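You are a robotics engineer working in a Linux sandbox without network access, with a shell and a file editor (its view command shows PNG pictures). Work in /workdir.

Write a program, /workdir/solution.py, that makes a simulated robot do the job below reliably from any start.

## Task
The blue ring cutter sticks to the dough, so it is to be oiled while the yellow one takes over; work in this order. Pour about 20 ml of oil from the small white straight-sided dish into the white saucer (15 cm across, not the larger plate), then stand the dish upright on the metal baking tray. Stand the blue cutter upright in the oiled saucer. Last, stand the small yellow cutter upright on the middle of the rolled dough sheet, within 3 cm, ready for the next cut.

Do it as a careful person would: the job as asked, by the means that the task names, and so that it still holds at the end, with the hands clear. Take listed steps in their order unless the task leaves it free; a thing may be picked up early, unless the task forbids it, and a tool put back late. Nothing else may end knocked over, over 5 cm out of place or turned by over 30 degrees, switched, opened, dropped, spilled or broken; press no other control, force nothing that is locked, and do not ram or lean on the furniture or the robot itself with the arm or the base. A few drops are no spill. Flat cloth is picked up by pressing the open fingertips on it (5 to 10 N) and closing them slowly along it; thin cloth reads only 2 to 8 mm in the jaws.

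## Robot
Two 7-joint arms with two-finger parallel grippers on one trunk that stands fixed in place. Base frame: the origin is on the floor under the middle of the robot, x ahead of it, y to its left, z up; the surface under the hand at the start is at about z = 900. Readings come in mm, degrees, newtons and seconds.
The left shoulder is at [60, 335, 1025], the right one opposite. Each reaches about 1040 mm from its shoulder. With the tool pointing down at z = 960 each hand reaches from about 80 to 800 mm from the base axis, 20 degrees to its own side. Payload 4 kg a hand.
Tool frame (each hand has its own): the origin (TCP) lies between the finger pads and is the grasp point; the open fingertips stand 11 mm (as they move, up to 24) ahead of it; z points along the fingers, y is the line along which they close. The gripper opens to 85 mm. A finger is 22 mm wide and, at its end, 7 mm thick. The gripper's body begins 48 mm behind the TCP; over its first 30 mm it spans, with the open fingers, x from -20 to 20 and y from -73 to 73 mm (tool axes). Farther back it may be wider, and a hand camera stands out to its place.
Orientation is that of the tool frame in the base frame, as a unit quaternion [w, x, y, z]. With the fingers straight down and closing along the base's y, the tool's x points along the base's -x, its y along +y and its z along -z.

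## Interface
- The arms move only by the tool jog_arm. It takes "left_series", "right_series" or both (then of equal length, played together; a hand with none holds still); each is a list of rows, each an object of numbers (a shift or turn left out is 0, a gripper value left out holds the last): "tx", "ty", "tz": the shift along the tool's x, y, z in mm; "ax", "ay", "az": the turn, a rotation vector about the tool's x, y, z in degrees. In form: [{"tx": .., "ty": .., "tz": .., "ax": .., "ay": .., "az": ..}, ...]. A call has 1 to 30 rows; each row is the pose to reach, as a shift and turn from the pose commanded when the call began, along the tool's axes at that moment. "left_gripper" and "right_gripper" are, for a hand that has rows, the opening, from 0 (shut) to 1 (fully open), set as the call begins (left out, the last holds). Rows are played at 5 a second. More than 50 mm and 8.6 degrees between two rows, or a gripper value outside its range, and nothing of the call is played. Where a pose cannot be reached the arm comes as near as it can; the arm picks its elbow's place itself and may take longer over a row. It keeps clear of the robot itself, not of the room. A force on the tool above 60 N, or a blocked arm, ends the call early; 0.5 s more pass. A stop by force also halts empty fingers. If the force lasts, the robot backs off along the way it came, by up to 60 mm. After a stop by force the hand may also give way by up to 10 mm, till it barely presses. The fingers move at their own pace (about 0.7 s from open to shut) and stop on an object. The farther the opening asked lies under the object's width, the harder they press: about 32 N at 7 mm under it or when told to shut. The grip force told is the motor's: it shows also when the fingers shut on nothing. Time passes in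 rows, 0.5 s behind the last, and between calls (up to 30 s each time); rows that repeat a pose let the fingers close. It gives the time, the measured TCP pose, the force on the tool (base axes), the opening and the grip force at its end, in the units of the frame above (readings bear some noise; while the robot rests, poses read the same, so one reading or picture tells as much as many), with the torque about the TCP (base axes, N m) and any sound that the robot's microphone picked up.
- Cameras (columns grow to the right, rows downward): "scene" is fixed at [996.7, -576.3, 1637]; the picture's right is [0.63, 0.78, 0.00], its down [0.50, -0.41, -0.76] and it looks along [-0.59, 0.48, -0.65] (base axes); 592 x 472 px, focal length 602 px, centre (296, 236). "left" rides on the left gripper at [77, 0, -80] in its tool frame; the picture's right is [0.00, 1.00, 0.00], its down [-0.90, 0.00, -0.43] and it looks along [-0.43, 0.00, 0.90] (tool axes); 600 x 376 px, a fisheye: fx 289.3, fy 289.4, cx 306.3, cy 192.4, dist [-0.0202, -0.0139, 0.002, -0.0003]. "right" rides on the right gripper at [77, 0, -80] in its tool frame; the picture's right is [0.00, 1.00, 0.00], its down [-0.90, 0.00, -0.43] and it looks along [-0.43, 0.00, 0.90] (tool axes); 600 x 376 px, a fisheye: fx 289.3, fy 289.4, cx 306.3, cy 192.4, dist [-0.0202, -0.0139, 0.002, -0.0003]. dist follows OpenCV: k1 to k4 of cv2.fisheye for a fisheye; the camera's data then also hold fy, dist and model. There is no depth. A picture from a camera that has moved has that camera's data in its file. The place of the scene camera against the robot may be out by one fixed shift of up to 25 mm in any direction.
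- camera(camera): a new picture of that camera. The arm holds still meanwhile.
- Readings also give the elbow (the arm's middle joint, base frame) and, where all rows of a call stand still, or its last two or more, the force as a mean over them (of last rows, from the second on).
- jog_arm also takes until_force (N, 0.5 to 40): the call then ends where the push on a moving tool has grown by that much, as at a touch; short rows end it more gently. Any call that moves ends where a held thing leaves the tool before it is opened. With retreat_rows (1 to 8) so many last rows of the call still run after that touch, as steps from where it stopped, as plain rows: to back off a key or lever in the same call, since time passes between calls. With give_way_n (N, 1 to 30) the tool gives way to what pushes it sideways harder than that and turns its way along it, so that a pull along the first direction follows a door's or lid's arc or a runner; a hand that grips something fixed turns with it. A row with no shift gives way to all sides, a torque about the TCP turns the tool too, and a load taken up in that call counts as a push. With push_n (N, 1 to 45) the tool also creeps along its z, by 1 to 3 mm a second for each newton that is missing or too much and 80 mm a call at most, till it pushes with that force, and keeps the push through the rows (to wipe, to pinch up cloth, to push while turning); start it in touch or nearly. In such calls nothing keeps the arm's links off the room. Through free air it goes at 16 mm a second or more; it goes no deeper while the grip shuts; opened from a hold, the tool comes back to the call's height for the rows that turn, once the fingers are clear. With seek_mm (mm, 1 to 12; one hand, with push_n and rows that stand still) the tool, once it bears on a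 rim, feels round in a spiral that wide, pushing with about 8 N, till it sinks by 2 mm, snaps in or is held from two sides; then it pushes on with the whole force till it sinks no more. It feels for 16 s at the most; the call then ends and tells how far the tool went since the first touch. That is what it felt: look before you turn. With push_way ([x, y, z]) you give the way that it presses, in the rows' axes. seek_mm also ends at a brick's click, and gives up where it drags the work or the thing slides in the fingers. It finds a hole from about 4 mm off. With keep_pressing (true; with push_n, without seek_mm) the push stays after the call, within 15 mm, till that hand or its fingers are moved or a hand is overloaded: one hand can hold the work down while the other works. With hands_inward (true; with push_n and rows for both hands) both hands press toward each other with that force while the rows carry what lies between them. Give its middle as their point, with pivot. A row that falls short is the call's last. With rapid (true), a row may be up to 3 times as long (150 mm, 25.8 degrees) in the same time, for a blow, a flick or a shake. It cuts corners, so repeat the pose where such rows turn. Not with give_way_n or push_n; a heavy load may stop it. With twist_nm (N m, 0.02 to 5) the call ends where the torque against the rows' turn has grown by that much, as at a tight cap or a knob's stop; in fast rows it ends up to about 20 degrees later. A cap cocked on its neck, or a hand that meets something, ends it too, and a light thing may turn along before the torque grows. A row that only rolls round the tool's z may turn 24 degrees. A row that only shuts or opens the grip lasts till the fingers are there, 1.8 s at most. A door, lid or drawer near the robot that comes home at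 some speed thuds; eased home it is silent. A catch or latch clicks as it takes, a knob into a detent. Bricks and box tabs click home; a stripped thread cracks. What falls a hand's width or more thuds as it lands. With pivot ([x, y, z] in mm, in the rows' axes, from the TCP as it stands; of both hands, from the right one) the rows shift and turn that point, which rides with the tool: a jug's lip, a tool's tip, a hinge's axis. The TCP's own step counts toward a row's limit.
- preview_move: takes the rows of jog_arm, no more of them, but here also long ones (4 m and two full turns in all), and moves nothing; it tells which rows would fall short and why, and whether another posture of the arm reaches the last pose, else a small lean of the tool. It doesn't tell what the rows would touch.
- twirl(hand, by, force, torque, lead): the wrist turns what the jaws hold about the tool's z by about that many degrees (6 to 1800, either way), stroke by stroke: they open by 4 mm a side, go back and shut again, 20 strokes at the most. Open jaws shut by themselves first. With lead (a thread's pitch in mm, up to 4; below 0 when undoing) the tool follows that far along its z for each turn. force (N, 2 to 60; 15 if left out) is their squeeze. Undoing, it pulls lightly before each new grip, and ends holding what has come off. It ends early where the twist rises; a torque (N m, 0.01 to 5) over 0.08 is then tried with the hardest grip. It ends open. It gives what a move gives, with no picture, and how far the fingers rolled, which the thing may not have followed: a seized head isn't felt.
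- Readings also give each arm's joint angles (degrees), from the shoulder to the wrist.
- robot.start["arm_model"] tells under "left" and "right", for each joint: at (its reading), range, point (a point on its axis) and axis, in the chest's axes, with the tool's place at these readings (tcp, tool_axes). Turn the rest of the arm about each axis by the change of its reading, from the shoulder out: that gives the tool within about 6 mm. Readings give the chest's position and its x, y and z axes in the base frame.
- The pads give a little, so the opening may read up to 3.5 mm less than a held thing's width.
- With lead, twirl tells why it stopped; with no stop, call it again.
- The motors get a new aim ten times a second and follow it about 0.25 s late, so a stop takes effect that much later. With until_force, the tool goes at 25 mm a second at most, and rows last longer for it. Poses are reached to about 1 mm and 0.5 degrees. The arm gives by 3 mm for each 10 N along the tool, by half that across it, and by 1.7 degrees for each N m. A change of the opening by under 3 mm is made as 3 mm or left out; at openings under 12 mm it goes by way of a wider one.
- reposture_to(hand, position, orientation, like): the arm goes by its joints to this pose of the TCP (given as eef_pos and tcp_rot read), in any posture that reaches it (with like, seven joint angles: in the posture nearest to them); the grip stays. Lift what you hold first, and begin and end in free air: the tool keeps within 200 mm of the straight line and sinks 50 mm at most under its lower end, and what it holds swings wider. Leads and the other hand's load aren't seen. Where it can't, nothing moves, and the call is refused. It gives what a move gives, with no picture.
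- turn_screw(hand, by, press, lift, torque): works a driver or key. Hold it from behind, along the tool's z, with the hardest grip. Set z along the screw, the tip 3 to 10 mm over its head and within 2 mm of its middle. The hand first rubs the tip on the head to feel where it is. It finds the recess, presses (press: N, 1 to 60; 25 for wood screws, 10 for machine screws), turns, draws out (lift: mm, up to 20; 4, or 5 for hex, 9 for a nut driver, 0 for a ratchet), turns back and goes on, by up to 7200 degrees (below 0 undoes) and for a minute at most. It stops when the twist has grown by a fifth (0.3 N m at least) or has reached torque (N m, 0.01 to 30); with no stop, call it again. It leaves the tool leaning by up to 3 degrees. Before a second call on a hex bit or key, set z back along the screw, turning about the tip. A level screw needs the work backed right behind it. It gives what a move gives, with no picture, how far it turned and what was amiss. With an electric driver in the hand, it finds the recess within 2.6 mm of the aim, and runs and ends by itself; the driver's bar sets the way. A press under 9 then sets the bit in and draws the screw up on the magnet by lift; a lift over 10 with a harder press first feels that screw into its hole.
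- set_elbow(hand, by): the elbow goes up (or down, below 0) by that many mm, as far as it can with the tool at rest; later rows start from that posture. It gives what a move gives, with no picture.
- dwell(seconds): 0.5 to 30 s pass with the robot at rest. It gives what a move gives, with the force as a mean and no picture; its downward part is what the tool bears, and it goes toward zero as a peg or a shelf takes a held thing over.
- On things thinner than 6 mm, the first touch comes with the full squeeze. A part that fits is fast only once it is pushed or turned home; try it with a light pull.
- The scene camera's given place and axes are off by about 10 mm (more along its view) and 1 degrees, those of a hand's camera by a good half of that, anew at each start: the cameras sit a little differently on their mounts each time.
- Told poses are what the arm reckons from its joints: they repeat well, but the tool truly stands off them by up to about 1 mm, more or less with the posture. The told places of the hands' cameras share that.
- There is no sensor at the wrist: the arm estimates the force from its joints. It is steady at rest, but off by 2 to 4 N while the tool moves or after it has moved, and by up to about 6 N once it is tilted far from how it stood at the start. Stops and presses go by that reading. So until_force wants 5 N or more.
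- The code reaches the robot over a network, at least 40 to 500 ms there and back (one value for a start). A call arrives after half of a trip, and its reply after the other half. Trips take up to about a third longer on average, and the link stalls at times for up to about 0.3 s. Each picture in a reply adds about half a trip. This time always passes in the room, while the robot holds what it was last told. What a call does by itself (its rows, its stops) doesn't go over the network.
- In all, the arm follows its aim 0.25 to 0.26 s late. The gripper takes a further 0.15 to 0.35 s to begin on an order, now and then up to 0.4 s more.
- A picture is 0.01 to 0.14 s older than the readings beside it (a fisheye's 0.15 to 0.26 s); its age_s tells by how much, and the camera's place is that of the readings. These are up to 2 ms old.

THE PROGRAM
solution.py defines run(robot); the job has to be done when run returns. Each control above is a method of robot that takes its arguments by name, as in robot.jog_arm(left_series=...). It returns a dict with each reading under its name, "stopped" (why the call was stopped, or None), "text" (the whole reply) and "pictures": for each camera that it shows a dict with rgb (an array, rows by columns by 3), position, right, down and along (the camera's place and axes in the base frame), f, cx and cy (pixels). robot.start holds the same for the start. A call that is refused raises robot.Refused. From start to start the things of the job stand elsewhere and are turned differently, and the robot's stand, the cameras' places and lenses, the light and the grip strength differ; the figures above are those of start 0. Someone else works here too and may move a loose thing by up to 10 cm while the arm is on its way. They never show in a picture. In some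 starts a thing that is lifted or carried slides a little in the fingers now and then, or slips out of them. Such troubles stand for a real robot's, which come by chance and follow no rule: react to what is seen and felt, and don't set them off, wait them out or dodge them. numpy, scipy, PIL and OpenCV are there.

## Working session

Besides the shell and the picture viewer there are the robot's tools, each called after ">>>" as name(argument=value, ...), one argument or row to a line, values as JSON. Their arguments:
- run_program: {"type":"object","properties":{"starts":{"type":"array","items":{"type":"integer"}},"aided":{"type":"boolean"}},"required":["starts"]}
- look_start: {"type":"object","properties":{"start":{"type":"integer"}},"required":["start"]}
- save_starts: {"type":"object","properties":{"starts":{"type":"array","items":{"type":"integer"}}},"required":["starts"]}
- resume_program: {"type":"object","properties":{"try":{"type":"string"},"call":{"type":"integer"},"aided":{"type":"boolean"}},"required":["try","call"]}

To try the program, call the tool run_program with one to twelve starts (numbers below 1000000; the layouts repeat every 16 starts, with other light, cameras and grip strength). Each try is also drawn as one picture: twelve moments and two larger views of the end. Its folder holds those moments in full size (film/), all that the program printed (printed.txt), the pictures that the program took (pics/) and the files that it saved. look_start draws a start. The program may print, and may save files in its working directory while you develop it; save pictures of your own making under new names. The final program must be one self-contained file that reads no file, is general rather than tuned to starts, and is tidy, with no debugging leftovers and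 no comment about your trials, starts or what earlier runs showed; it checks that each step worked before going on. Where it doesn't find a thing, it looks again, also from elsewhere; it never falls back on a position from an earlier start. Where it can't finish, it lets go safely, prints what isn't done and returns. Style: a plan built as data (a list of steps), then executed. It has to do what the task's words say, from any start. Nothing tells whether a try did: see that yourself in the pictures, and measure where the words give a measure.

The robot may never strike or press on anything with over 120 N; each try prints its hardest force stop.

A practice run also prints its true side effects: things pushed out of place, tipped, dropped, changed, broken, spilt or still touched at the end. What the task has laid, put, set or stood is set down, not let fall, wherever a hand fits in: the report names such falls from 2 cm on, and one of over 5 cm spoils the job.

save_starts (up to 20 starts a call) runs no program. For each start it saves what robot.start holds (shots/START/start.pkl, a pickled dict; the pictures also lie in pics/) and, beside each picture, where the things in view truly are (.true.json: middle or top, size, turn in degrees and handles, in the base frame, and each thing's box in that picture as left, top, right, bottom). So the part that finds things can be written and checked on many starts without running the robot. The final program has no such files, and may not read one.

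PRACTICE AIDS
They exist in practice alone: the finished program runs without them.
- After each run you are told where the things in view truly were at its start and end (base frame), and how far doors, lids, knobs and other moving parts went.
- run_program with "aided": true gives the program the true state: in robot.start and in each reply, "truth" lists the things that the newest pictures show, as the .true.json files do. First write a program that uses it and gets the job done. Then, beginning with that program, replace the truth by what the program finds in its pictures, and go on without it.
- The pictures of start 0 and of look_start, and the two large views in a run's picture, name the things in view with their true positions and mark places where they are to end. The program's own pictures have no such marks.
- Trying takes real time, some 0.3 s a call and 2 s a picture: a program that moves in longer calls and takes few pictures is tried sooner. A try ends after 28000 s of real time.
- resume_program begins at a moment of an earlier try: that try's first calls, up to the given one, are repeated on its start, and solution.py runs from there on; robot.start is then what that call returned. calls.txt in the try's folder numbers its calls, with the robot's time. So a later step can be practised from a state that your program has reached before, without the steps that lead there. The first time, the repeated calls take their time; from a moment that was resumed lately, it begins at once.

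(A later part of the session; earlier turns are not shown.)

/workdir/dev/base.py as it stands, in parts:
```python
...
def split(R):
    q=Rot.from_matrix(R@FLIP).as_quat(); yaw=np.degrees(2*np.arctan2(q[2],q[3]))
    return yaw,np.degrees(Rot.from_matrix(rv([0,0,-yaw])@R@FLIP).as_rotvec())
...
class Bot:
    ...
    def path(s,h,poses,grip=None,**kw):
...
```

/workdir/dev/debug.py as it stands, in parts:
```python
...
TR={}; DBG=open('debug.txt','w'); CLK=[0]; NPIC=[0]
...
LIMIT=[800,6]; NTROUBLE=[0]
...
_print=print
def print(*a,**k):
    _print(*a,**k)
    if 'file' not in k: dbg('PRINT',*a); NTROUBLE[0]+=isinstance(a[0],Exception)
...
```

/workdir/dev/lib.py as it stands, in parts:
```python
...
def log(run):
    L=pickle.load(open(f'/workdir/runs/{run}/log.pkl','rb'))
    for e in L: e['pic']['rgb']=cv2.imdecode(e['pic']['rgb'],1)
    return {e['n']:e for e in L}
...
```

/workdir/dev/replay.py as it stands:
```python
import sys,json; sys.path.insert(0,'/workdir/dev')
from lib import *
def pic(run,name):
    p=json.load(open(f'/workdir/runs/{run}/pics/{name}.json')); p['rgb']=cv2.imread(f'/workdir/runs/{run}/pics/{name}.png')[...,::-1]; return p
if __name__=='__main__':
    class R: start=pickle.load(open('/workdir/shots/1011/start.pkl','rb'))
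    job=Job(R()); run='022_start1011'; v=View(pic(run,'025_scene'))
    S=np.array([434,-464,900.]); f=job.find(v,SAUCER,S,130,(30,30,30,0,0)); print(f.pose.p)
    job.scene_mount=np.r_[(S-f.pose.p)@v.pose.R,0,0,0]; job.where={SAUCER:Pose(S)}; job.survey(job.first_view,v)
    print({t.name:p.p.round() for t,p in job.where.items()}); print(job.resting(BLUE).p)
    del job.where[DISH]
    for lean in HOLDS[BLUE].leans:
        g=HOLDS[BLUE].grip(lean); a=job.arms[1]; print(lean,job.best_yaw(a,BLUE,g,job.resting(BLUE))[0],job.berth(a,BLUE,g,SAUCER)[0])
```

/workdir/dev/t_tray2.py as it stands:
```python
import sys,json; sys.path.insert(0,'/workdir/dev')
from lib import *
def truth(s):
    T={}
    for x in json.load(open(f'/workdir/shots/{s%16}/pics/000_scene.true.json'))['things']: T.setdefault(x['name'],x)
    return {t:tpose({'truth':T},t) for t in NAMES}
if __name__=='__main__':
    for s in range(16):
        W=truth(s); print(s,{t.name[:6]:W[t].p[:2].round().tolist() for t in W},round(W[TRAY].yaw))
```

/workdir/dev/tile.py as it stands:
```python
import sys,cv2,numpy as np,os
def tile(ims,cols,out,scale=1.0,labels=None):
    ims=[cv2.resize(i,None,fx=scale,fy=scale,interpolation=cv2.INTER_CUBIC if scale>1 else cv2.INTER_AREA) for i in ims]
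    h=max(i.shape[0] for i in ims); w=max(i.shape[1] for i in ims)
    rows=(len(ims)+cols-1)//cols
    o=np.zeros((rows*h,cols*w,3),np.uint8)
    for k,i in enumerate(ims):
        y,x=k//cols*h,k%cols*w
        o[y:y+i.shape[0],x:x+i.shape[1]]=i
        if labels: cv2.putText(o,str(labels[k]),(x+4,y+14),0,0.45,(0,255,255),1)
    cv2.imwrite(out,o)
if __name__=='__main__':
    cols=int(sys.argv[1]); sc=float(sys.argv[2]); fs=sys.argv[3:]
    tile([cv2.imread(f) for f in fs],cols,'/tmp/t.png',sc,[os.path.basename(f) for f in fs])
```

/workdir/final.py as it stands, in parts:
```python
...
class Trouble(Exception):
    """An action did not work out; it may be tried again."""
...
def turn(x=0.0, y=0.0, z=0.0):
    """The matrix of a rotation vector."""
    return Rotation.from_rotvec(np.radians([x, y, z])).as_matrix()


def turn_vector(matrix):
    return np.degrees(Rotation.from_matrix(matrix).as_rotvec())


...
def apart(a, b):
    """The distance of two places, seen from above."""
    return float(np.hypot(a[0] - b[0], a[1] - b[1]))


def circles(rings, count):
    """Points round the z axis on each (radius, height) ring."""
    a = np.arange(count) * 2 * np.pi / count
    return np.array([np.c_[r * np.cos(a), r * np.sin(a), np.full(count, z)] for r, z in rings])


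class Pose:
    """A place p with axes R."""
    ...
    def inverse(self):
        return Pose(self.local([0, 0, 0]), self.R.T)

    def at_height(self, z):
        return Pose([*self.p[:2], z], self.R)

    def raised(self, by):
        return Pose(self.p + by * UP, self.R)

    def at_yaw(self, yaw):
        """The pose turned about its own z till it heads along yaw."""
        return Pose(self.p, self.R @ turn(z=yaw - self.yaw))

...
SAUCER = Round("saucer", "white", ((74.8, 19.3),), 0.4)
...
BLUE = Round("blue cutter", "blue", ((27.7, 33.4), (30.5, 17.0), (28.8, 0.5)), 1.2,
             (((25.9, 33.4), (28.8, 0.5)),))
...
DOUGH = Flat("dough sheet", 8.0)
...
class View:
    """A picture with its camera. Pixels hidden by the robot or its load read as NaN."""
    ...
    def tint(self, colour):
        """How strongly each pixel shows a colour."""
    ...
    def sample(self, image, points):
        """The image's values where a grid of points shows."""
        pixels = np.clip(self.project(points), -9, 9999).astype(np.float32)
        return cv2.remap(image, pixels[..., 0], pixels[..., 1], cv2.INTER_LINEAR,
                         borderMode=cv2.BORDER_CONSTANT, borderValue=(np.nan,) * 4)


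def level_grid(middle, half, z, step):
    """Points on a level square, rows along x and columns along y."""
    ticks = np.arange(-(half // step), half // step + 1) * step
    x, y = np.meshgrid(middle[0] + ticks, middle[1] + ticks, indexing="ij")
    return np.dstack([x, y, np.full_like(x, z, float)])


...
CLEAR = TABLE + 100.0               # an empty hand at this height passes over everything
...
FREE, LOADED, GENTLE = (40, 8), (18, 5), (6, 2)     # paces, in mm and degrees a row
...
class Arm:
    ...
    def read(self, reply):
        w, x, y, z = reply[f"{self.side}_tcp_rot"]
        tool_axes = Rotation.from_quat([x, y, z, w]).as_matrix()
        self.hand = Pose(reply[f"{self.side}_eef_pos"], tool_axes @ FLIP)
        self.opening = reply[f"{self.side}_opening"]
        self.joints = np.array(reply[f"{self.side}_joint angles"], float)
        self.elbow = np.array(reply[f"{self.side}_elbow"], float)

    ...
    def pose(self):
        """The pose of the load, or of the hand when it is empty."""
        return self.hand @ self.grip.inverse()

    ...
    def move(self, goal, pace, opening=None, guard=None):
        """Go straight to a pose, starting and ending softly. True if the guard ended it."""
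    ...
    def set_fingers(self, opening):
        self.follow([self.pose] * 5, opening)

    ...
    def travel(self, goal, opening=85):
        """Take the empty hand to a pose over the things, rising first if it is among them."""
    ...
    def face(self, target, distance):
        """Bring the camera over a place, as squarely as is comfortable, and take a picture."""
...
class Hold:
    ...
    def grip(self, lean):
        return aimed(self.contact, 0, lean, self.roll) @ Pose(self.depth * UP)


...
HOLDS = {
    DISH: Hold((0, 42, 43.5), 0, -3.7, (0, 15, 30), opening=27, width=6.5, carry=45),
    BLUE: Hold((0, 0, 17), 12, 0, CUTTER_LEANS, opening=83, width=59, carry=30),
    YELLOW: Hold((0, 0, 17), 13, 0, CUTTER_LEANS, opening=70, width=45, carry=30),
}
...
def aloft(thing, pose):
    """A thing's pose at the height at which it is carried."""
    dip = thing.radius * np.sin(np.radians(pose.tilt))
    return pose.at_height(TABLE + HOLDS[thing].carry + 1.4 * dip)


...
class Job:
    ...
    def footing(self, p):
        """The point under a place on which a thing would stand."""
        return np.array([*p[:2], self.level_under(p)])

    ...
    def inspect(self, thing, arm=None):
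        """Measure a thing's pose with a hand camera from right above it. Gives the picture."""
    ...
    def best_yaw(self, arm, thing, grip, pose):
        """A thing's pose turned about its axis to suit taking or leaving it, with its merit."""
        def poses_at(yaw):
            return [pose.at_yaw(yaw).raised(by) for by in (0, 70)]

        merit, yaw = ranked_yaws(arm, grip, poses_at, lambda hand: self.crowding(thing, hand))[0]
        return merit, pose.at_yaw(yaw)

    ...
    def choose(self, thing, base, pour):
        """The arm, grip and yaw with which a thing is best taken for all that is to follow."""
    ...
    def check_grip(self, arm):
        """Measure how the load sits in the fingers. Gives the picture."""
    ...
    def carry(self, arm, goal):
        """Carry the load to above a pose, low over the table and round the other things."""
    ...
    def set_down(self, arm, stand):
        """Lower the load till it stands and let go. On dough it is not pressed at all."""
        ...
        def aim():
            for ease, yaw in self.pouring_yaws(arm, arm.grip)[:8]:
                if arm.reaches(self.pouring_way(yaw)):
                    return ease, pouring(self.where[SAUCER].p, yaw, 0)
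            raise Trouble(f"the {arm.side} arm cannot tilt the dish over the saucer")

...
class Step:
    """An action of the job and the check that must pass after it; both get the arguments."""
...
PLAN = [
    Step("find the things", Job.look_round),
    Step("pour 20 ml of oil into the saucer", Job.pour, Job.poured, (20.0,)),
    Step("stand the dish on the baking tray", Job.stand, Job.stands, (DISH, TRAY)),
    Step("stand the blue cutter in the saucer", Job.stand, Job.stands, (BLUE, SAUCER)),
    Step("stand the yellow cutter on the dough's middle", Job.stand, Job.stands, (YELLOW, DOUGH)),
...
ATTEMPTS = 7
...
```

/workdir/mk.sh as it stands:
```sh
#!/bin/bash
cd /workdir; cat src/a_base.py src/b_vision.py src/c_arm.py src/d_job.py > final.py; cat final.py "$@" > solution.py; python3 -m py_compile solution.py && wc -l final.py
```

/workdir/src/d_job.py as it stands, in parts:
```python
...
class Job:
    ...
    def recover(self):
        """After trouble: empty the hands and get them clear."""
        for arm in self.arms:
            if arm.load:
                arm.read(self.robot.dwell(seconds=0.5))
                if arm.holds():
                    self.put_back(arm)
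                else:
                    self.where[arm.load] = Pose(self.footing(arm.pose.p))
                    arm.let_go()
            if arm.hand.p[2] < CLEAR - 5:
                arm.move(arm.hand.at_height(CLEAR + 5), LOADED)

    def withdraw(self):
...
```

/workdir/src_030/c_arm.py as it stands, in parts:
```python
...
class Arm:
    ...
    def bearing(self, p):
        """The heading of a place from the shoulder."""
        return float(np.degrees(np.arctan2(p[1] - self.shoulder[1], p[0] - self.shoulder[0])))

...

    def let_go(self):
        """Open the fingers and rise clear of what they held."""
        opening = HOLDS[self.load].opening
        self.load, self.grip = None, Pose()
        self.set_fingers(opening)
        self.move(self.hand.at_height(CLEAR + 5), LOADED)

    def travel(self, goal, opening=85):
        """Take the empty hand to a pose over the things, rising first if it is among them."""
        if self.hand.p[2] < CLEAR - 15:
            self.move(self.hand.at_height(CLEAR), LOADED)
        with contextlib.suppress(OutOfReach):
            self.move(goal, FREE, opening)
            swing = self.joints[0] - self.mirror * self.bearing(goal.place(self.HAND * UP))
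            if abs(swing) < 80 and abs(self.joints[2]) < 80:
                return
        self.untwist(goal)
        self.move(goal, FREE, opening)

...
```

View /tmp/t.png

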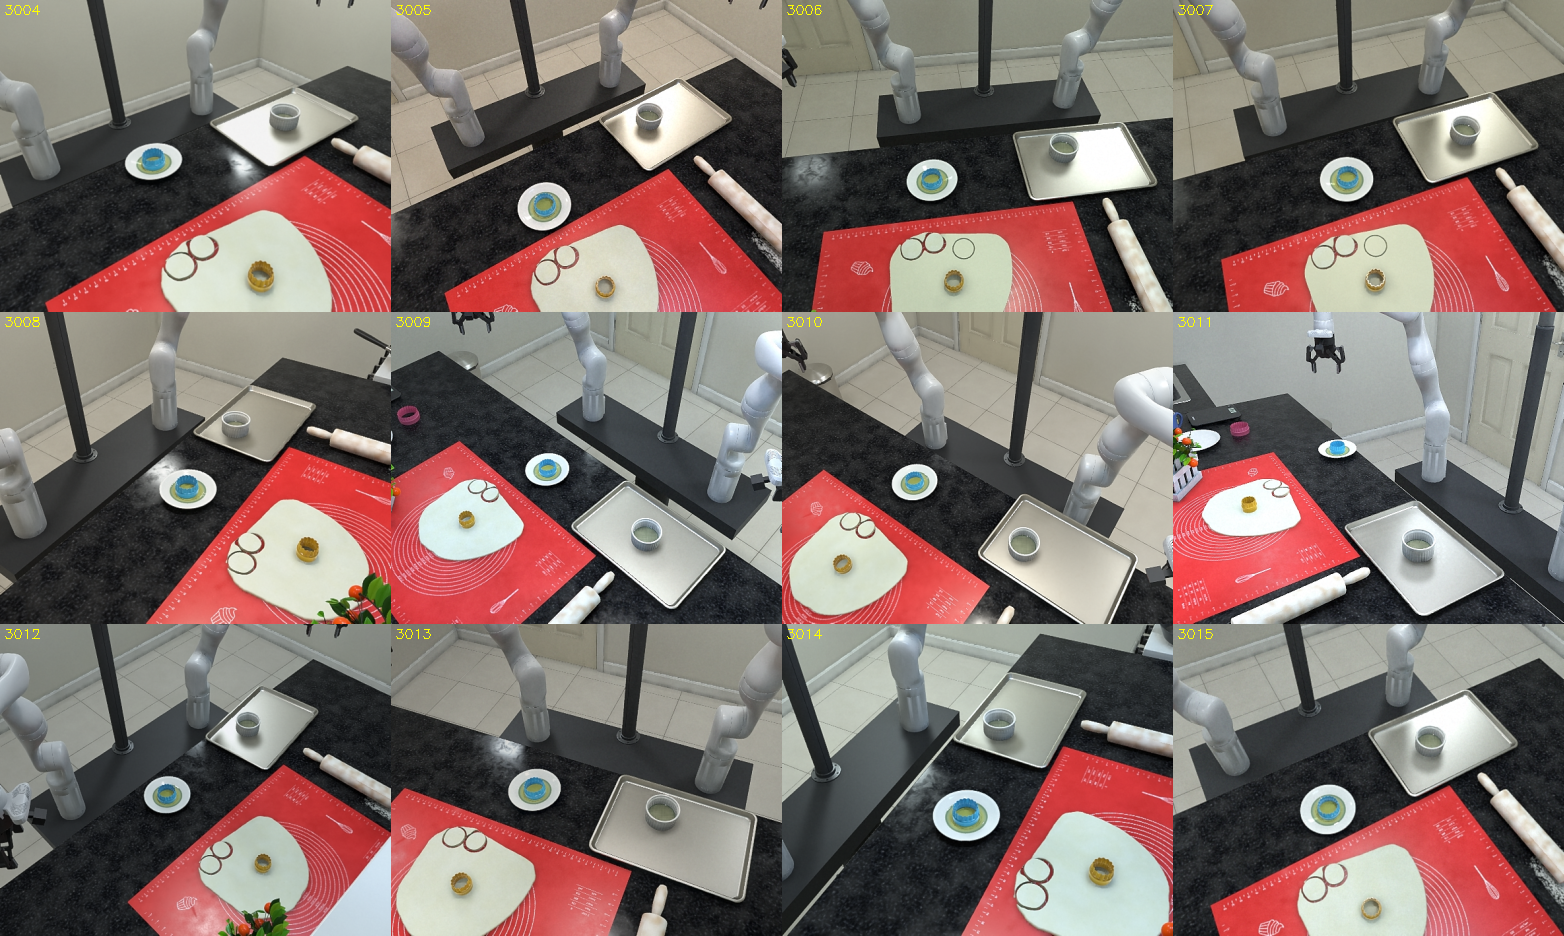

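View /tmp/u.png

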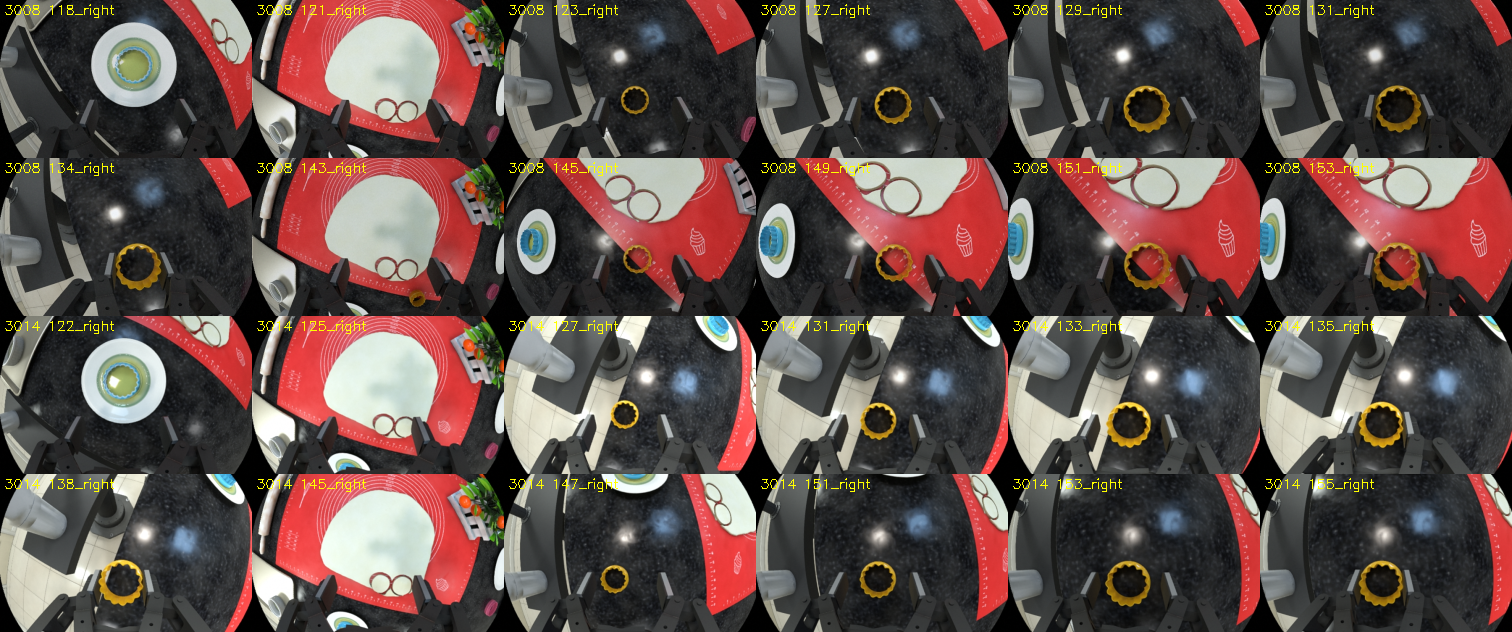

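```bash
cd /workdir && python3 - <<'EOF'
import sys,glob; sys.path.insert(0,'dev')
from replay import *
from t_tray2 import truth
ims=[];lab=[]
runs=sorted(r for p in('021','022','030','031','032','033','034','035') for r in glob.glob(f'runs/{p}_*'))
for r in runs:
    s=int(r.split('start')[1]); f=sorted(glob.glob(r+'/pics/*_scene.png'))[-1]
    v=View(pic(os.path.basename(r),os.path.basename(f)[:-4])); g=level_grid(truth(s)[BLUE].p,62,908,1.0)
    ims.append(np.nan_to_num(v.sample(v.rgb,g)).astype(np.uint8)[...,::-1].copy()); lab.append(f'{r[6:8]}:{s}/{s%16}')
tile(ims,12,'/tmp/t.png',1,lab)
EOF
```

```text
(no output)
```

View /tmp/t.png

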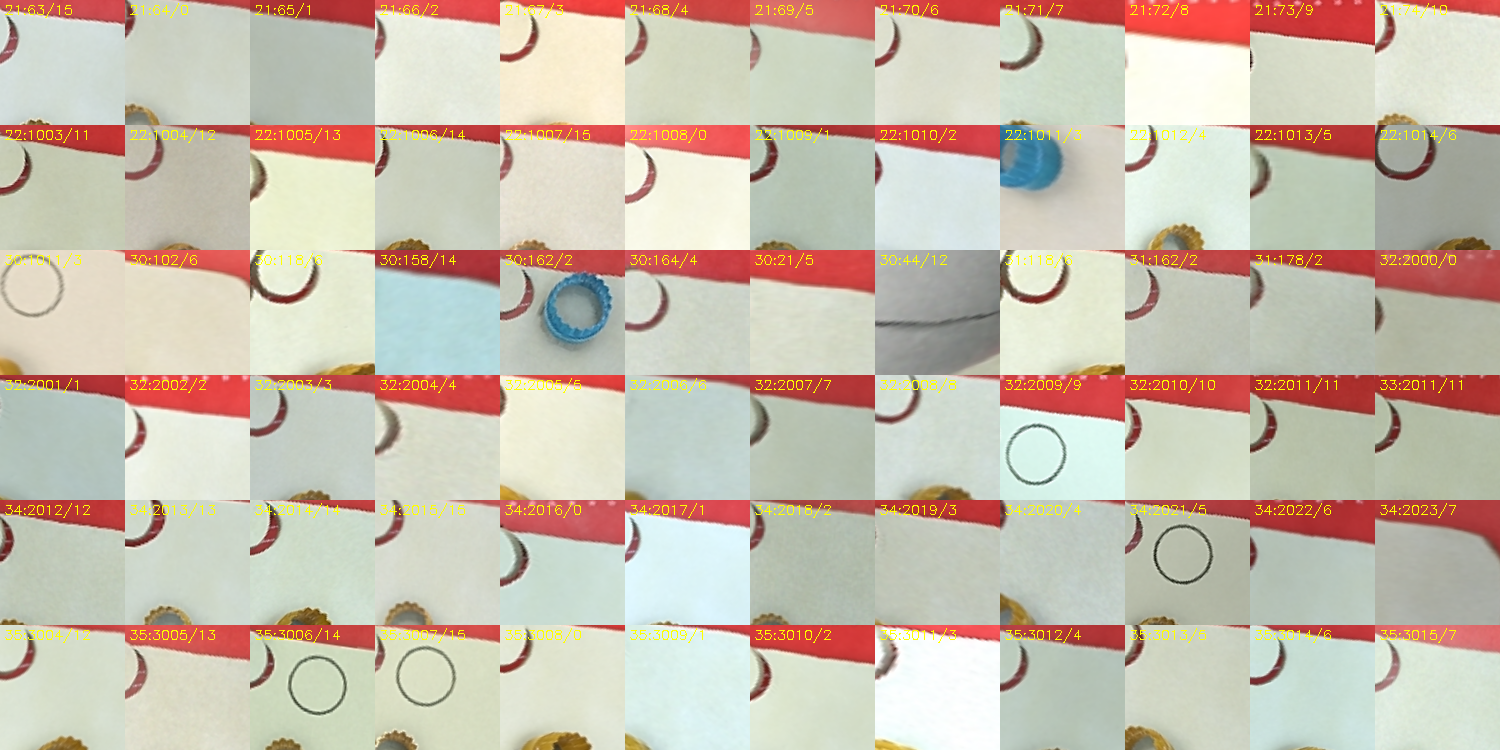

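```bash
cd /workdir && for r in 030_start1011 034_start2021 034_start2013 034_start2014 034_start2015 034_start2019 030_start21; do echo == $r; grep -A7 "choose blue" runs/$r/debug.txt | cut -c1-135 | grep -E "choose|fingers|inhand|stop" | head -4; done; python3 - <<'EOF'
import sys,glob; sys.path.insert(0,'dev')
from lib import *
for r in ('030_start1011','034_start2021','034_start2013','034_start2014'):
    for n,e in log(r).items():
        if e['arm'] and 'take' in e['stack'] and 'approach' not in e['stack'] and 'round dough cutter' in e['truth'] and apart(e['arm']['hand'][0],e['truth']['round dough cutter']['centre'])<30:
            x=e['truth']['round dough cutter']; print(r,n,np.round(e['arm']['hand'][0],1),e['arm']['opening'],x['centre'],x['foot_top_z'],x['tilt'])
EOF
```

```text
== 030_start1011
 166.3 p28 choose blue cutter right lean 10 yaw-b 0
 182.7 p31 fingers 0 -> 60.4 z 936.9 q [  4.  53. -14.  45.  12.  73.  -7.]
 182.7 p32 inhand blue cutter sup 0.99 seen 0.71 d [ 1.3  0.9 -0.6] [-1.6 -0.1] err [ 1.8  1.9 -1.6] tilt 1.6/3
 185.3 p33 inhand blue cutter sup 1.00 seen 0.72 d [ 1.1  0.7 -0.4] [-2.4  0.5] err [ 2.   1.4 -1.2] tilt 2.5/3
== 034_start2021
 174.0 p31 choose blue cutter right lean -0 yaw-b 0
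 190.3 p34 fingers 0 -> 60.7 z 937.5 q [15. 49. -9. 51.  7. 80. -3.]
 190.3 p35 inhand blue cutter sup 0.99 seen 0.71 d [ 0.9 -0.4  1.1] [4.4 0.7] err [ 3.3 -0.3 -1. ] tilt 4.5/4
 192.8 p36 inhand blue cutter sup 1.00 seen 0.70 d [0.1 0.4 0.4] [ 0.7 -0.2] err [ 3.1 -0.7  0.2] tilt 1.0/0
== 034_start2013
 184.1 p31 choose blue cutter right lean 20 yaw-b 0
 201.8 p34 fingers 0 -> 60.0 z 936.7 q [  7.  46. -10.  62.  10.  53.  -6.]
 201.8 p35 inhand blue cutter sup 1.00 seen 0.72 d [ 0.1 -1.  -1.6] [-0.7  1.6] err [ 0.4 -1.  -1.6] tilt 1.7/0
 204.5 p36 inhand blue cutter sup 1.00 seen 0.72 d [ 0.4 -0.9 -1.8] [-0.3  1.2] err [ 0.1 -0.6 -1.6] tilt 1.2/0
== 034_start2014
 218.0 p34 choose blue cutter right lean 20 yaw-b 0
 238.8 p37 fingers 0 -> 60.5 z 936.6 q [12. 45. -0. 62.  0. 52.  0.]
 238.8 p38 inhand blue cutter sup 0.99 seen 0.72 d [ 0.7 -0.5  0. ] [-2.4  1.4] err [ 0.9  0.6 -1. ] tilt 2.7/3
 242.3 p39 inhand blue cutter sup 1.00 seen 0.73 d [ 1.2 -0.7 -0.4] [-2.2  0.2] err [ 1.   0.5 -1.8] tilt 2.1/3
== 034_start2015
 170.3 p31 choose blue cutter right lean 10 yaw-b 0
 187.2 p34 fingers 0 -> 60.0 z 936.8 q [  0.  48. -29.  59.  24.  68. -13.]
 187.2 p35 inhand blue cutter sup 0.88 seen 0.72 d [ 1.2 -0.9 -1.4] [0.2 1.3] err [ 2.2 -0.6 -1.4] tilt 1.3/0
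 191.2 p36 inhand blue cutter sup 1.00 seen 0.73 d [ 1.6 -0.8 -1.4] [0.4 1.5] err [ 2.2 -0.1 -1.6] tilt 1.5/0
== 034_start2019
 174.9 p31 choose blue cutter right lean 10 yaw-b 0
 192.3 p34 fingers 0 -> 60.3 z 936.9 q [ 8. 52.  1. 45. -1. 73.  0.]
 192.3 p35 inhand blue cutter sup 0.85 seen 0.72 d [ 1.9 -0.8 -0.6] [0.9 0.8] err [ 1.7 -0.5 -1.6] tilt 1.3/1
 196.2 p36 inhand blue cutter sup 1.00 seen 0.74 d [ 1.9 -1.  -1.2] [2. 1.] err [ 1.5 -1.4 -1. ] tilt 2.2/1
== 030_start21
 211.4 p31 choose blue cutter right lean -0 yaw-b 0
 230.9 p34 fingers 0 -> 60.4 z 936.8 q [16. 49. -6. 51.  4. 80. -3.]
 230.9 p35 inhand blue cutter sup 0.93 seen 0.71 d [-0.7 -0.9 -1.1] [1.8 0.8] err [ 1.6 -0.8 -2.1] tilt 2.0/2
 235.8 p36 inhand blue cutter sup 1.00 seen 0.70 d [-0.1 -0.7 -0.4] [2.1 0.8] err [ 1.5 -0.4 -1.3] tilt 2.2/2
030_start1011 30 [ 750.8 -230.9  966.6] 85.2 [752.0, -232.0, 925.0] [908.0, 942.0] 0
030_start1011 31 [ 750.5 -230.9  937. ] 85.2 [752.0, -232.0, 925.0] [908.0, 942.0] 0
030_start1011 32 [ 750.4 -230.9  936.9] 60.4 [752.0, -231.0, 926.0] [908.0, 945.0] 3
030_start1011 33 [ 750.7 -230.5  959.1] 60.4 [752.0, -230.0, 948.0] [930.0, 967.0] 3
034_start2021 33 [ 654.5 -133.1  967.1] 85.1 [652.0, -132.0, 925.0] [908.0, 942.0] 0
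034_start2021 34 [ 654.5 -133.3  937.5] 85.1 [652.0, -132.0, 925.0] [908.0, 942.0] 0
034_start2021 35 [ 654.5 -133.2  937.5] 60.7 [653.0, -134.0, 927.0] [907.0, 946.0] 4
034_start2021 36 [ 653.  -131.   958.1] 60.7 [652.0, -132.0, 947.0] [930.0, 965.0] 0
034_start2013 33 [ 748.  -182.9  966.2] 85.2 [752.0, -182.0, 925.0] [908.0, 942.0] 0
034_start2013 34 [ 748.  -182.9  936.5] 85.2 [752.0, -182.0, 925.0] [908.0, 942.0] 0
034_start2013 35 [ 748.  -183.2  936.7] 60.0 [752.0, -182.0, 925.0] [908.0, 942.0] 0
034_start2013 36 [ 747.6 -182.9  957.9] 60.0 [752.0, -182.0, 946.0] [929.0, 963.0] 0
034_start2014 36 [ 748.6 -181.8  966.2] 85.1 [752.0, -182.0, 925.0] [908.0, 942.0] 0
034_start2014 37 [ 748.5 -182.1  936.7] 85.1 [752.0, -182.0, 925.0] [908.0, 942.0] 0
034_start2014 38 [ 748.8 -182.4  936.6] 60.5 [753.0, -181.0, 926.0] [907.0, 945.0] 3
034_start2014 39 [ 748.8 -181.3  958.2] 60.5 [753.0, -180.0, 948.0] [929.0, 966.0] 3
```

```bash
cd /workdir && cat > dev/exp_cut.py <<'EOF'


LIMIT[:]=[3000,20]
def ringiness(job,arm,spot):
    v=arm.face(spot,170); im=v.tint('white'); best=0
    for dx,dy in itertools.product(range(-5,6),repeat=2):
        p=v.sample(im,circles([(25,0),(29.3,0),(33.5,0)],48)+spot+[dx,dy,0])
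        best=max(best,np.nanmedian((p[0]+p[2])/2-p[1]))
    return best
def force(job,arm):
    r=job.robot.dwell(seconds=0.5); return np.array(r[arm.side+'_ft_force'])
def x_cut(job):
    arm=job.arms[1]; job.inspect(DOUGH,arm); D=job.where[DOUGH].p
    spots=[job.footing(D+[x,y,0]) for x,y in((-15,60),(-10,-10),(-5,-80),(55,-70),(55,0),(55,70))]
    hold=HOLDS[BLUE]; k=0
    for n,(variant,off) in enumerate(CASES):
        job.inspect(BLUE,arm); arm_,grip,yaw=job.choose(BLUE,SAUCER,False)
        c=np.array(TR['round dough cutter']['centre'],float); pose=Pose([*c[:2],908]).at_yaw(yaw); aim=pose@Pose([0,off,0])
        arm.travel((aim@grip).at_height(CLEAR+5),hold.opening); arm.move((aim@grip).raised(30),LOADED); arm.move(aim@grip,GENTLE)
        f0=force(job,arm); F=[]
        for step in variant:
            if step=='up': arm.move(arm.hand.raised(3),GENTLE)
            else: arm.set_fingers(step)
            F.append((step,arm.opening,np.round(force(job,arm)-f0,1).tolist()))
        arm.load,arm.grip=BLUE,pose.inverse()@arm.hand; job.check_grip(arm); t=TR['round dough cutter']['tilt']
        arm.move(aloft(BLUE,pose),GENTLE); job.check_grip(arm)
        new=spots[k%len(spots)]; k+=1
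        goal=job.best_yaw(arm,BLUE,arm.grip,Pose(new))[1]; job.carry(arm,goal); job.set_down(arm,goal)
        _print(n,'at',c[:2],'lean %.0f'%-turn_vector(grip.R)[1],'off',off,F,'tilt',t,'ring %.0f'%ringiness(job,arm,pose.p),flush=True)
CASES=[(v,o) for o in(0,1.5,-2.5) for v in([0],[0],[64,58,'up',0],[64,58,'up',0])]
PLAN[1:]=[Step('x',x_cut)]; ATTEMPTS=1
EOF
./mk.sh dev/debug.py dev/exp_cut.py
```

```text
1534 final.py
```

>>> run_program(
  starts=[2021,3007],
  aided=true,
)

```text
start 2021: the program ran to its end; ended at 108 s after 44 calls; force stops 0; side effects: none; picture: runs/036_start2021/film.png
truly, at the start (base frame, mm): oil dish middle [420.0, 0.0, 923.0], turned -90.0 degrees; saucer middle [421.0, -134.0, 910.0], turned 90.0 degrees; baking tray middle [405.0, 270.0, 909.0], turned -90.0 degrees; round dough cutter middle [652.0, -132.0, 925.0], turned -83.0 degrees; small dough cutter middle [457.0, -393.0, 917.0], turned -97.0 degrees; dough sheet middle [739.0, -166.0, 904.0]; dough scrap middle [602.0, -245.0, 904.0]; dough round middle [624.0, -204.0, 906.0]; dough round middle [634.0, -264.0, 905.0]
truly, at the end (base frame, mm): oil dish middle [420.0, 0.0, 923.0], turned -90.0 degrees; saucer middle [421.0, -134.0, 910.0], turned 90.0 degrees; baking tray middle [405.0, 270.0, 909.0], turned -90.0 degrees; round dough cutter middle [716.0, -107.0, 925.0], turned -83.0 degrees; small dough cutter middle [457.0, -393.0, 917.0], turned -97.0 degrees; dough sheet middle [739.0, -166.0, 904.0]; silicone baking mat middle [800.0, -150.0, 900.0], its own corners [[549.0, 200.0, 900.0], [548.0, -500.0, 900.0], [1051.0, -500.0, 900.0], [1052.0, 200.0, 900.0]], 99% lying open; dough round middle [624.0, -204.0, 906.0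]; dough scrap middle [602.0, -245.0, 904.0]; dough round middle [634.0, -264.0, 905.0]; artificial mandarin plant middle [918.0, -418.0, 1019.0], turned -40.0 degrees; rolling pin middle [780.0, 290.0, 928.0], turned 2.0 degrees; top left chest drawer middle [498.0, 525.0, 780.0], slid to 0.0 (shut 0.0, open 475.0)
truly, parts that move: top left chest drawer slides from 0 (shut) to 475 (open) mm: 0 at the start, 0 to 0 on the way, 0 at the end
the right arm fell short of a pose
the right arm fell short of a pose
the right arm fell short of a pose
not done: x

start 3007: the program ran to its end; ended at 111 s after 41 calls; force stops 0; side effects: none; picture: runs/036_start3007/film.png
truly, at the start (base frame, mm): oil dish middle [448.0, -47.0, 923.0], turned -173.0 degrees; saucer middle [491.0, -185.0, 910.0], turned 91.0 degrees; baking tray middle [455.0, 220.0, 909.0], turned -90.0 degrees; round dough cutter middle [702.0, -182.0, 925.0], turned -83.0 degrees; small dough cutter middle [378.0, -462.0, 917.0], turned 175.0 degrees; dough sheet middle [789.0, -216.0, 904.0]; dough scrap middle [652.0, -295.0, 904.0]; dough round middle [684.0, -314.0, 905.0]; dough round middle [674.0, -254.0, 906.0]
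truly, at the end (base frame, mm): oil dish middle [448.0, -47.0, 923.0], turned -173.0 degrees; saucer middle [491.0, -185.0, 910.0], turned 91.0 degrees; baking tray middle [455.0, 220.0, 909.0], turned -90.0 degrees; round dough cutter middle [777.0, -150.0, 925.0], turned -83.0 degrees; small dough cutter middle [378.0, -462.0, 917.0], turned 175.0 degrees; dough sheet middle [789.0, -216.0, 904.0]; large dough cutter middle [660.0, -800.0, 917.0], turned -40.0 degrees
the right camera cannot get a view
not done: x
```

```bash
cd /workdir && tail -14 runs/036_start2021/debug.txt | cut -c1-170; tail -16 runs/036_start2021/calls.txt; python3 - <<'EOF'
import sys; sys.path.insert(0,'dev')
from lib import *
for n,e in log('036_start2021').items():
    if e['arm'] and n>11: print(n,e['stack'][-4:],np.round(e['arm']['hand'][0],1),e['arm']['load'],round(Pose(*e['arm']['hand']).tilt,1))
EOF
```

```text
  70.1 p9 choose blue cutter right lean -0 yaw-b 0
  82.0 p9 fingers 0 -> 60.5 z 936.9 q [ 24.  49.  16.  52. -12.  81.   6.]
  83.1 p10 inhand blue cutter sup 0.97 seen 0.68 d [ 3.7 -1.8  1. ] [-3.  -0.4] err [ 3.7 -0.8 -1.1] tilt 3.0/3
  87.0 p11 inhand blue cutter sup 1.00 seen 0.68 d [-0.   0.4  0.8] [0.5 0.2] err [ 3.7 -0.3 -0.1] tilt 0.6/1
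  89.5 p11 PRINT the right arm fell short of a pose
  94.8 p11 carried to [ 718. -108.  908.] yaw-b -0 ease -90 q [ 18.  70.  18.   2. -21. 109.   1.]
  96.9 p12 inhand blue cutter sup 1.00 seen 0.68 d [0.4 0.  0.8] [ 0.1 -0.3] err [ 3.5 -0.4 -0.3] tilt 0.3/0
  99.5 p13 inhand blue cutter sup 1.00 seen 0.68 d [0.2 0.4 0.9] [ 0.3 -0.4] err [ 3.8 -0.7  0.1] tilt 0.5/0
 102.1 p14 inhand blue cutter sup 1.00 seen 0.68 d [0.3 0.3 0.6] [ 0.1 -0.3] err [ 3.1 -0.5 -0.1] tilt 0.3/0
 104.8 p14 fingers 83 -> 83.2 z 938.4 q [ 20.  67.  24.  13. -25. 102.   4.]
 106.4 p14 PRINT the right arm fell short of a pose
 108.3 p14 PRINT the right arm fell short of a pose
 108.3 p14 PRINT not done: x
 108.3 p14 real 229 s
29 83.2 s camera
30 87.0 s jog_arm
31 87.1 s camera
32 89.5 s jog_arm
33 90.6 s dwell
34 92.5 s jog_arm
35 94.8 s jog_arm
36 96.9 s jog_arm
37 97.0 s camera
38 99.5 s jog_arm
39 99.6 s camera
40 102.1 s jog_arm
41 102.2 s camera
42 104.8 s jog_arm
43 106.4 s jog_arm
44 108.3 s jog_arm
12 ['recover', 'put_back', 'set_down', 'check_grip'] [ 716. -108.  950.] blue cutter 3.2
13 ['recover', 'put_back', 'set_down', 'check_grip'] [ 715.7 -108.5  941.2] blue cutter 3.3
14 ['recover', 'put_back', 'set_down', 'check_grip'] [ 715.9 -108.3  938.3] blue cutter 3.3
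```

```bash
cd /workdir && cp -r src src_035 && cat > /tmp/e.py <<'EOF'
import sys; sys.path.insert(0,'dev'); from sub import sub
sub('src/c_arm.py',
('''    def let_go(self):''','''    def rise(self):
        """Take the hand up from among the things; at full stretch, as nearly as it can."""
        if self.hand.p[2] < CLEAR - 10:
            with contextlib.suppress(OutOfReach):
                self.move(self.hand.at_height(CLEAR + 5), LOADED)
        if self.hand.p[2] < CLEAR - 25:
            raise Trouble(f"the {self.side} hand cannot get clear of the things")

    def let_go(self):'''),
('''        self.set_fingers(opening)
        self.move(self.hand.at_height(CLEAR + 5), LOADED)
''','''        self.set_fingers(opening)
        self.rise()
'''),
('''        if self.hand.p[2] < CLEAR - 15:
            self.move(self.hand.at_height(CLEAR), LOADED)
''','''        self.rise()
'''))
sub('src/d_job.py',('''            if arm.hand.p[2] < CLEAR - 5:
                arm.move(arm.hand.at_height(CLEAR + 5), LOADED)
''','''            arm.rise()
'''))
sub('dev/exp_cut.py',('arm.face(spot,170)','arm.face(spot,210)'),
("arm_,grip,yaw=job.choose(BLUE,SAUCER,False)","grip=hold.grip(job.choose(BLUE,SAUCER,False) and (10 if job.where[BLUE].p[0]<700 else 20)); yaw=arm.bearing(job.where[BLUE].p)"),
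("((-15,60),(-10,-10),(-5,-80),(55,-70),(55,0),(55,70))","((-60,75),(-20,70),(-15,20),(-25,-30),(-15,-75),(-70,10))"))
EOF
python3 /tmp/e.py; ./mk.sh dev/debug.py dev/exp_cut.py
```

```text
1540 final.py
```

>>> run_program(
  starts=[2021,3007],
  aided=true,
)

```text
start 2021: the program ran to its end; ended at 540 s after 321 calls; force stops 0; side effects: none; picture: runs/037_start2021/film.png
truly, at the start (base frame, mm): oil dish middle [420.0, 0.0, 923.0], turned -90.0 degrees; saucer middle [421.0, -134.0, 910.0], turned 90.0 degrees; baking tray middle [405.0, 270.0, 909.0], turned -90.0 degrees; round dough cutter middle [652.0, -132.0, 925.0], turned -83.0 degrees; small dough cutter middle [457.0, -393.0, 917.0], turned -97.0 degrees; dough sheet middle [739.0, -166.0, 904.0]; dough scrap middle [602.0, -245.0, 904.0]; dough round middle [624.0, -204.0, 906.0]; dough round middle [634.0, -264.0, 905.0]
truly, at the end (base frame, mm): oil dish middle [420.0, 0.0, 923.0], turned -90.0 degrees; saucer middle [421.0, -134.0, 910.0], turned 90.0 degrees; baking tray middle [405.0, 270.0, 909.0], turned -90.0 degrees; round dough cutter middle [673.0, -153.0, 925.0], turned -82.0 degrees; small dough cutter middle [457.0, -393.0, 917.0], turned -97.0 degrees; dough sheet middle [739.0, -166.0, 904.0]; large dough cutter middle [610.0, -750.0, 917.0], turned -40.0 degrees; top left chest drawer middle [498.0, 525.0, 780.0], slid to 0.0 (shut 0.0, open 475.0)
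truly, parts that move: top left chest drawer slides from 0 (shut) to 475 (open) mm: 0 at the start, 0 to 0 on the way, 0 at the end
0 at [ 652. -132.] lean 10 off 0 [(0, 60.5, [0.1, 0.0, 0.4])] tilt 0 ring 1
1 at [683. -88.] lean 10 off 0 [(0, 60.5, [0.1, -0.2, -0.1])] tilt 2 ring 1
2 at [723. -94.] lean 20 off 0 [(64, 64.0, [0.0, 0.1, 0.1]), (58, 60.1, [0.1, 0.0, 0.1]), ('up', 60.1, [-1.1, 0.6, -0.1]), (0, 60.1, [-1.1, 0.6, 0.0])] tilt 1 ring 1
3 at [ 727. -143.] lean 20 off 0 [(64, 64.0, [0.0, 0.0, -0.1]), (58, 60.1, [0.3, -0.3, 0.1]), ('up', 60.1, [0.1, 0.0, -0.5]), (0, 60.1, [0.1, 0.0, -0.6])] tilt 2 ring 1
4 at [ 718. -193.] lean 20 off 1.5 [(0, 60.5, [0.2, 0.1, 0.2])] tilt 6 ring 1
5 at [ 729. -238.] lean 20 off 1.5 [(0, 60.1, [0.5, 0.4, 0.1])] tilt 3 ring 1
6 at [ 673. -154.] lean 10 off 1.5 [(64, 64.0, [0.2, 0.0, -0.1]), (58, 60.1, [-0.1, -1.0, 0.3]), ('up', 60.1, [-0.8, 0.7, 0.0]), (0, 60.1, [-0.8, 0.7, 0.3])] tilt 0 ring 0
7 at [683. -89.] lean 10 off 1.5 [(64, 64.0, [-0.1, 0.0, 0.0]), (58, 60.1, [1.2, -0.6, -0.8]), ('up', 60.1, [0.7, 0.1, -1.1]), (0, 60.1, [0.6, 0.1, -1.1])] tilt 1 ring 1
8 at [723. -93.] lean 20 off -2.5 [(0, 60.1, [-0.4, -0.3, 0.6])] tilt 2 ring 1
9 at [ 729. -142.] lean 20 off -2.5 [(0, 60.1, [-0.9, -0.6, 0.3])] tilt 0 ring 1
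10 at [ 719. -193.] lean 20 off -2.5 [(64, 64.0, [0.0, 0.0, -0.5]), (58, 60.1, [-0.6, -0.6, -0.5]), ('up', 60.1, [0.1, 0.1, -0.4]), (0, 60.1, [0.1, 0.0, -0.4])] tilt 1 ring 1
11 at [ 728. -238.] lean 20 off -2.5 [(64, 64.0, [-0.1, 0.5, 0.0]), (58, 60.1, [-0.3, -0.3, -0.1]), ('up', 60.1, [-0.7, 0.5, 0.4]), (0, 60.1, [-0.6, 0.6, 0.3])] tilt 1 ring 1

start 3007: the program ran to its end; ended at 593 s after 321 calls; force stops 0; side effects: none; picture: runs/037_start3007/film.png
truly, at the start (base frame, mm): oil dish middle [448.0, -47.0, 923.0], turned -173.0 degrees; saucer middle [491.0, -185.0, 910.0], turned 91.0 degrees; baking tray middle [455.0, 220.0, 909.0], turned -90.0 degrees; round dough cutter middle [702.0, -182.0, 925.0], turned -83.0 degrees; small dough cutter middle [378.0, -462.0, 917.0], turned 175.0 degrees; dough sheet middle [789.0, -216.0, 904.0]; dough scrap middle [652.0, -295.0, 904.0]; dough round middle [684.0, -314.0, 905.0]; dough round middle [674.0, -254.0, 906.0]
truly, at the end (base frame, mm): oil dish middle [448.0, -47.0, 923.0], turned -173.0 degrees; saucer middle [491.0, -185.0, 910.0], turned 91.0 degrees; baking tray middle [455.0, 220.0, 909.0], turned -90.0 degrees; round dough cutter middle [722.0, -200.0, 925.0], turned -86.0 degrees; small dough cutter middle [378.0, -462.0, 917.0], turned 175.0 degrees; dough sheet middle [789.0, -216.0, 904.0]; large dough cutter middle [660.0, -800.0, 917.0], turned -40.0 degrees
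0 at [ 702. -182.] lean 20 off 0 [(0, 59.8, [0.1, -0.2, -0.1])] tilt 0 ring 1
1 at [ 732. -135.] lean 20 off 0 [(0, 59.8, [0.4, 0.2, -0.3])] tilt 0 ring 1
2 at [ 772. -141.] lean 20 off 0 [(64, 63.9, [0.1, -1.1, -0.2]), (58, 59.8, [-0.1, -1.0, -0.1]), ('up', 59.8, [0.6, -0.8, -1.2]), (0, 59.8, [0.7, -0.8, -1.2])] tilt 0 ring 2
3 at [ 777. -191.] lean 20 off 0 [(64, 63.9, [0.1, -0.1, 0.0]), (58, 60.5, [-0.3, -0.6, 1.1]), ('up', 60.5, [-0.3, 0.4, 0.1]), (0, 60.5, [-0.2, 0.3, 0.5])] tilt 4 ring 1
4 at [ 767. -241.] lean 20 off 1.5 [(0, 59.8, [-0.4, -1.1, -0.1])] tilt 4 ring 3
5 at [ 776. -285.] lean 20 off 1.5 [(0, 59.8, [-0.1, -0.1, 0.3])] tilt 2 ring 2
6 at [ 723. -201.] lean 20 off 1.5 [(64, 63.9, [-0.8, 0.6, -0.3]), (58, 59.8, [0.0, -1.2, 0.1]), ('up', 59.8, [0.3, 0.3, -0.2]), (0, 59.8, [0.3, 0.4, 0.2])] tilt 0 ring 1
7 at [ 733. -135.] lean 20 off 1.5 [(64, 63.9, [0.0, 0.1, 0.0]), (58, 59.8, [0.5, -1.2, -0.9]), ('up', 59.8, [0.4, -0.4, -0.9]), (0, 59.8, [0.5, -0.4, -0.8])] tilt 1 ring 0
8 at [ 774. -141.] lean 20 off -2.5 [(0, 61.2, [0.1, 1.7, 0.1])] tilt 9 ring 2
9 at [ 777. -191.] lean 20 off -2.5 [(0, 61.2, [0.2, 0.3, 1.4])] tilt 9 ring 2
10 at [ 767. -240.] lean 20 off -2.5 [(64, 64.3, [0.2, 0.6, 0.3]), (58, 59.8, [0.1, 0.2, 0.5]), ('up', 59.8, [0.0, -0.1, -1.5]), (0, 59.8, [0.0, 0.0, -1.4])] tilt 0 ring 2
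11 at [ 777. -284.] lean 20 off -2.5 [(64, 64.3, [-0.6, 0.9, -0.4]), (58, 59.8, [-0.2, 0.7, -0.6]), ('up', 59.8, [-0.4, -0.2, -0.2]), (0, 59.8, [-0.4, -0.2, -0.1])] tilt 1 ring 2
```

```bash
cd /workdir && python3 - <<'EOF'
s=open('dev/exp_cut.py').read()
i=s.index("        f0=force(job,arm); F=[]"); j=s.index("        arm.load,arm.grip=BLUE")
s=s[:i]+'''        rng=np.random.default_rng(n//2); F=variant
        for rep in range(12):
            if rep:
                arm.set_fingers(hold.opening); aim=pose@Pose([rng.uniform(-3,3),(-1)**rep*rng.uniform(0,1.5),rng.uniform(-1,1)],turn(z=rng.uniform(-9,9)))
                arm.move(aim@grip,GENTLE)
            for step in variant: arm.set_fingers(step)
'''+s[j:]
s=s.replace("CASES=[(v,o) for o in(0,1.5,-2.5) for v in([0],[0],[64,58,'up',0],[64,58,'up',0])]","CASES=[([0],0),([64,58,0],0)]*3")
open('dev/exp_cut2.py','w').write(s)
EOF
./mk.sh dev/debug.py dev/exp_cut2.py
```

```text
1540 final.py
```

>>> run_program(
  starts=[2021,3007],
  aided=true,
)

```text
start 2021: the program ran to its end; ended at 905 s after 411 calls; force stops 0; side effects: none; picture: runs/038_start2021/film.png
truly, at the start (base frame, mm): oil dish middle [420.0, 0.0, 923.0], turned -90.0 degrees; saucer middle [421.0, -134.0, 910.0], turned 90.0 degrees; baking tray middle [405.0, 270.0, 909.0], turned -90.0 degrees; round dough cutter middle [652.0, -132.0, 925.0], turned -83.0 degrees; small dough cutter middle [457.0, -393.0, 917.0], turned -97.0 degrees; dough sheet middle [739.0, -166.0, 904.0]; dough scrap middle [602.0, -245.0, 904.0]; dough round middle [624.0, -204.0, 906.0]; dough round middle [634.0, -264.0, 905.0]
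truly, at the end (base frame, mm): oil dish middle [420.0, 0.0, 923.0], turned -90.0 degrees; saucer middle [421.0, -134.0, 910.0], turned 90.0 degrees; baking tray middle [405.0, 270.0, 909.0], turned -90.0 degrees; round dough cutter middle [672.0, -153.0, 926.0], turned -82.0 degrees; small dough cutter middle [457.0, -393.0, 917.0], turned -97.0 degrees; dough sheet middle [739.0, -165.0, 905.0]; large dough cutter middle [610.0, -750.0, 917.0], turned -40.0 degrees; top left chest drawer middle [498.0, 525.0, 780.0], slid to 0.0 (shut 0.0, open 475.0)
truly, parts that move: top left chest drawer slides from 0 (shut) to 475 (open) mm: 0 at the start, 0 to 0 on the way, 0 at the end
0 at [ 652. -132.] lean 10 off 0 [0] tilt 2 ring 74
1 at [681. -88.] lean 10 off 0 [64, 58, 0] tilt 1 ring 24
2 at [722. -93.] lean 20 off 0 [0] tilt 2 ring 1
3 at [ 727. -143.] lean 20 off 0 [64, 58, 0] tilt 1 ring 67
4 at [ 718. -192.] lean 20 off 0 [0] tilt 3 ring 46
5 at [ 727. -237.] lean 20 off 0 [64, 58, 0] tilt 1 ring 91

start 3007: the program ran to its end; ended at 966 s after 411 calls; force stops 0; side effects: none; picture: runs/038_start3007/film.png
truly, at the start (base frame, mm): oil dish middle [448.0, -47.0, 923.0], turned -173.0 degrees; saucer middle [491.0, -185.0, 910.0], turned 91.0 degrees; baking tray middle [455.0, 220.0, 909.0], turned -90.0 degrees; round dough cutter middle [702.0, -182.0, 925.0], turned -83.0 degrees; small dough cutter middle [378.0, -462.0, 917.0], turned 175.0 degrees; dough sheet middle [789.0, -216.0, 904.0]; dough scrap middle [652.0, -295.0, 904.0]; dough round middle [684.0, -314.0, 905.0]; dough round middle [674.0, -254.0, 906.0]
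truly, at the end (base frame, mm): oil dish middle [448.0, -47.0, 923.0], turned -173.0 degrees; saucer middle [491.0, -185.0, 910.0], turned 91.0 degrees; baking tray middle [455.0, 220.0, 909.0], turned -90.0 degrees; round dough cutter middle [722.0, -201.0, 926.0], turned -94.0 degrees; small dough cutter middle [378.0, -462.0, 917.0], turned 175.0 degrees; dough sheet middle [789.0, -218.0, 905.0]; large dough cutter middle [660.0, -800.0, 917.0], turned -40.0 degrees
0 at [ 702. -182.] lean 20 off 0 [0] tilt 2 ring 74
1 at [ 733. -136.] lean 20 off 0 [64, 58, 0] tilt 1 ring 1
2 at [ 772. -141.] lean 20 off 0 [0] tilt 2 ring 63
3 at [ 777. -191.] lean 20 off 0 [64, 58, 0] tilt 4 ring 43
4 at [ 768. -241.] lean 20 off 0 [0] tilt 1 ring 2
5 at [ 777. -285.] lean 20 off 0 [64, 58, 0] tilt 0 ring 1
```

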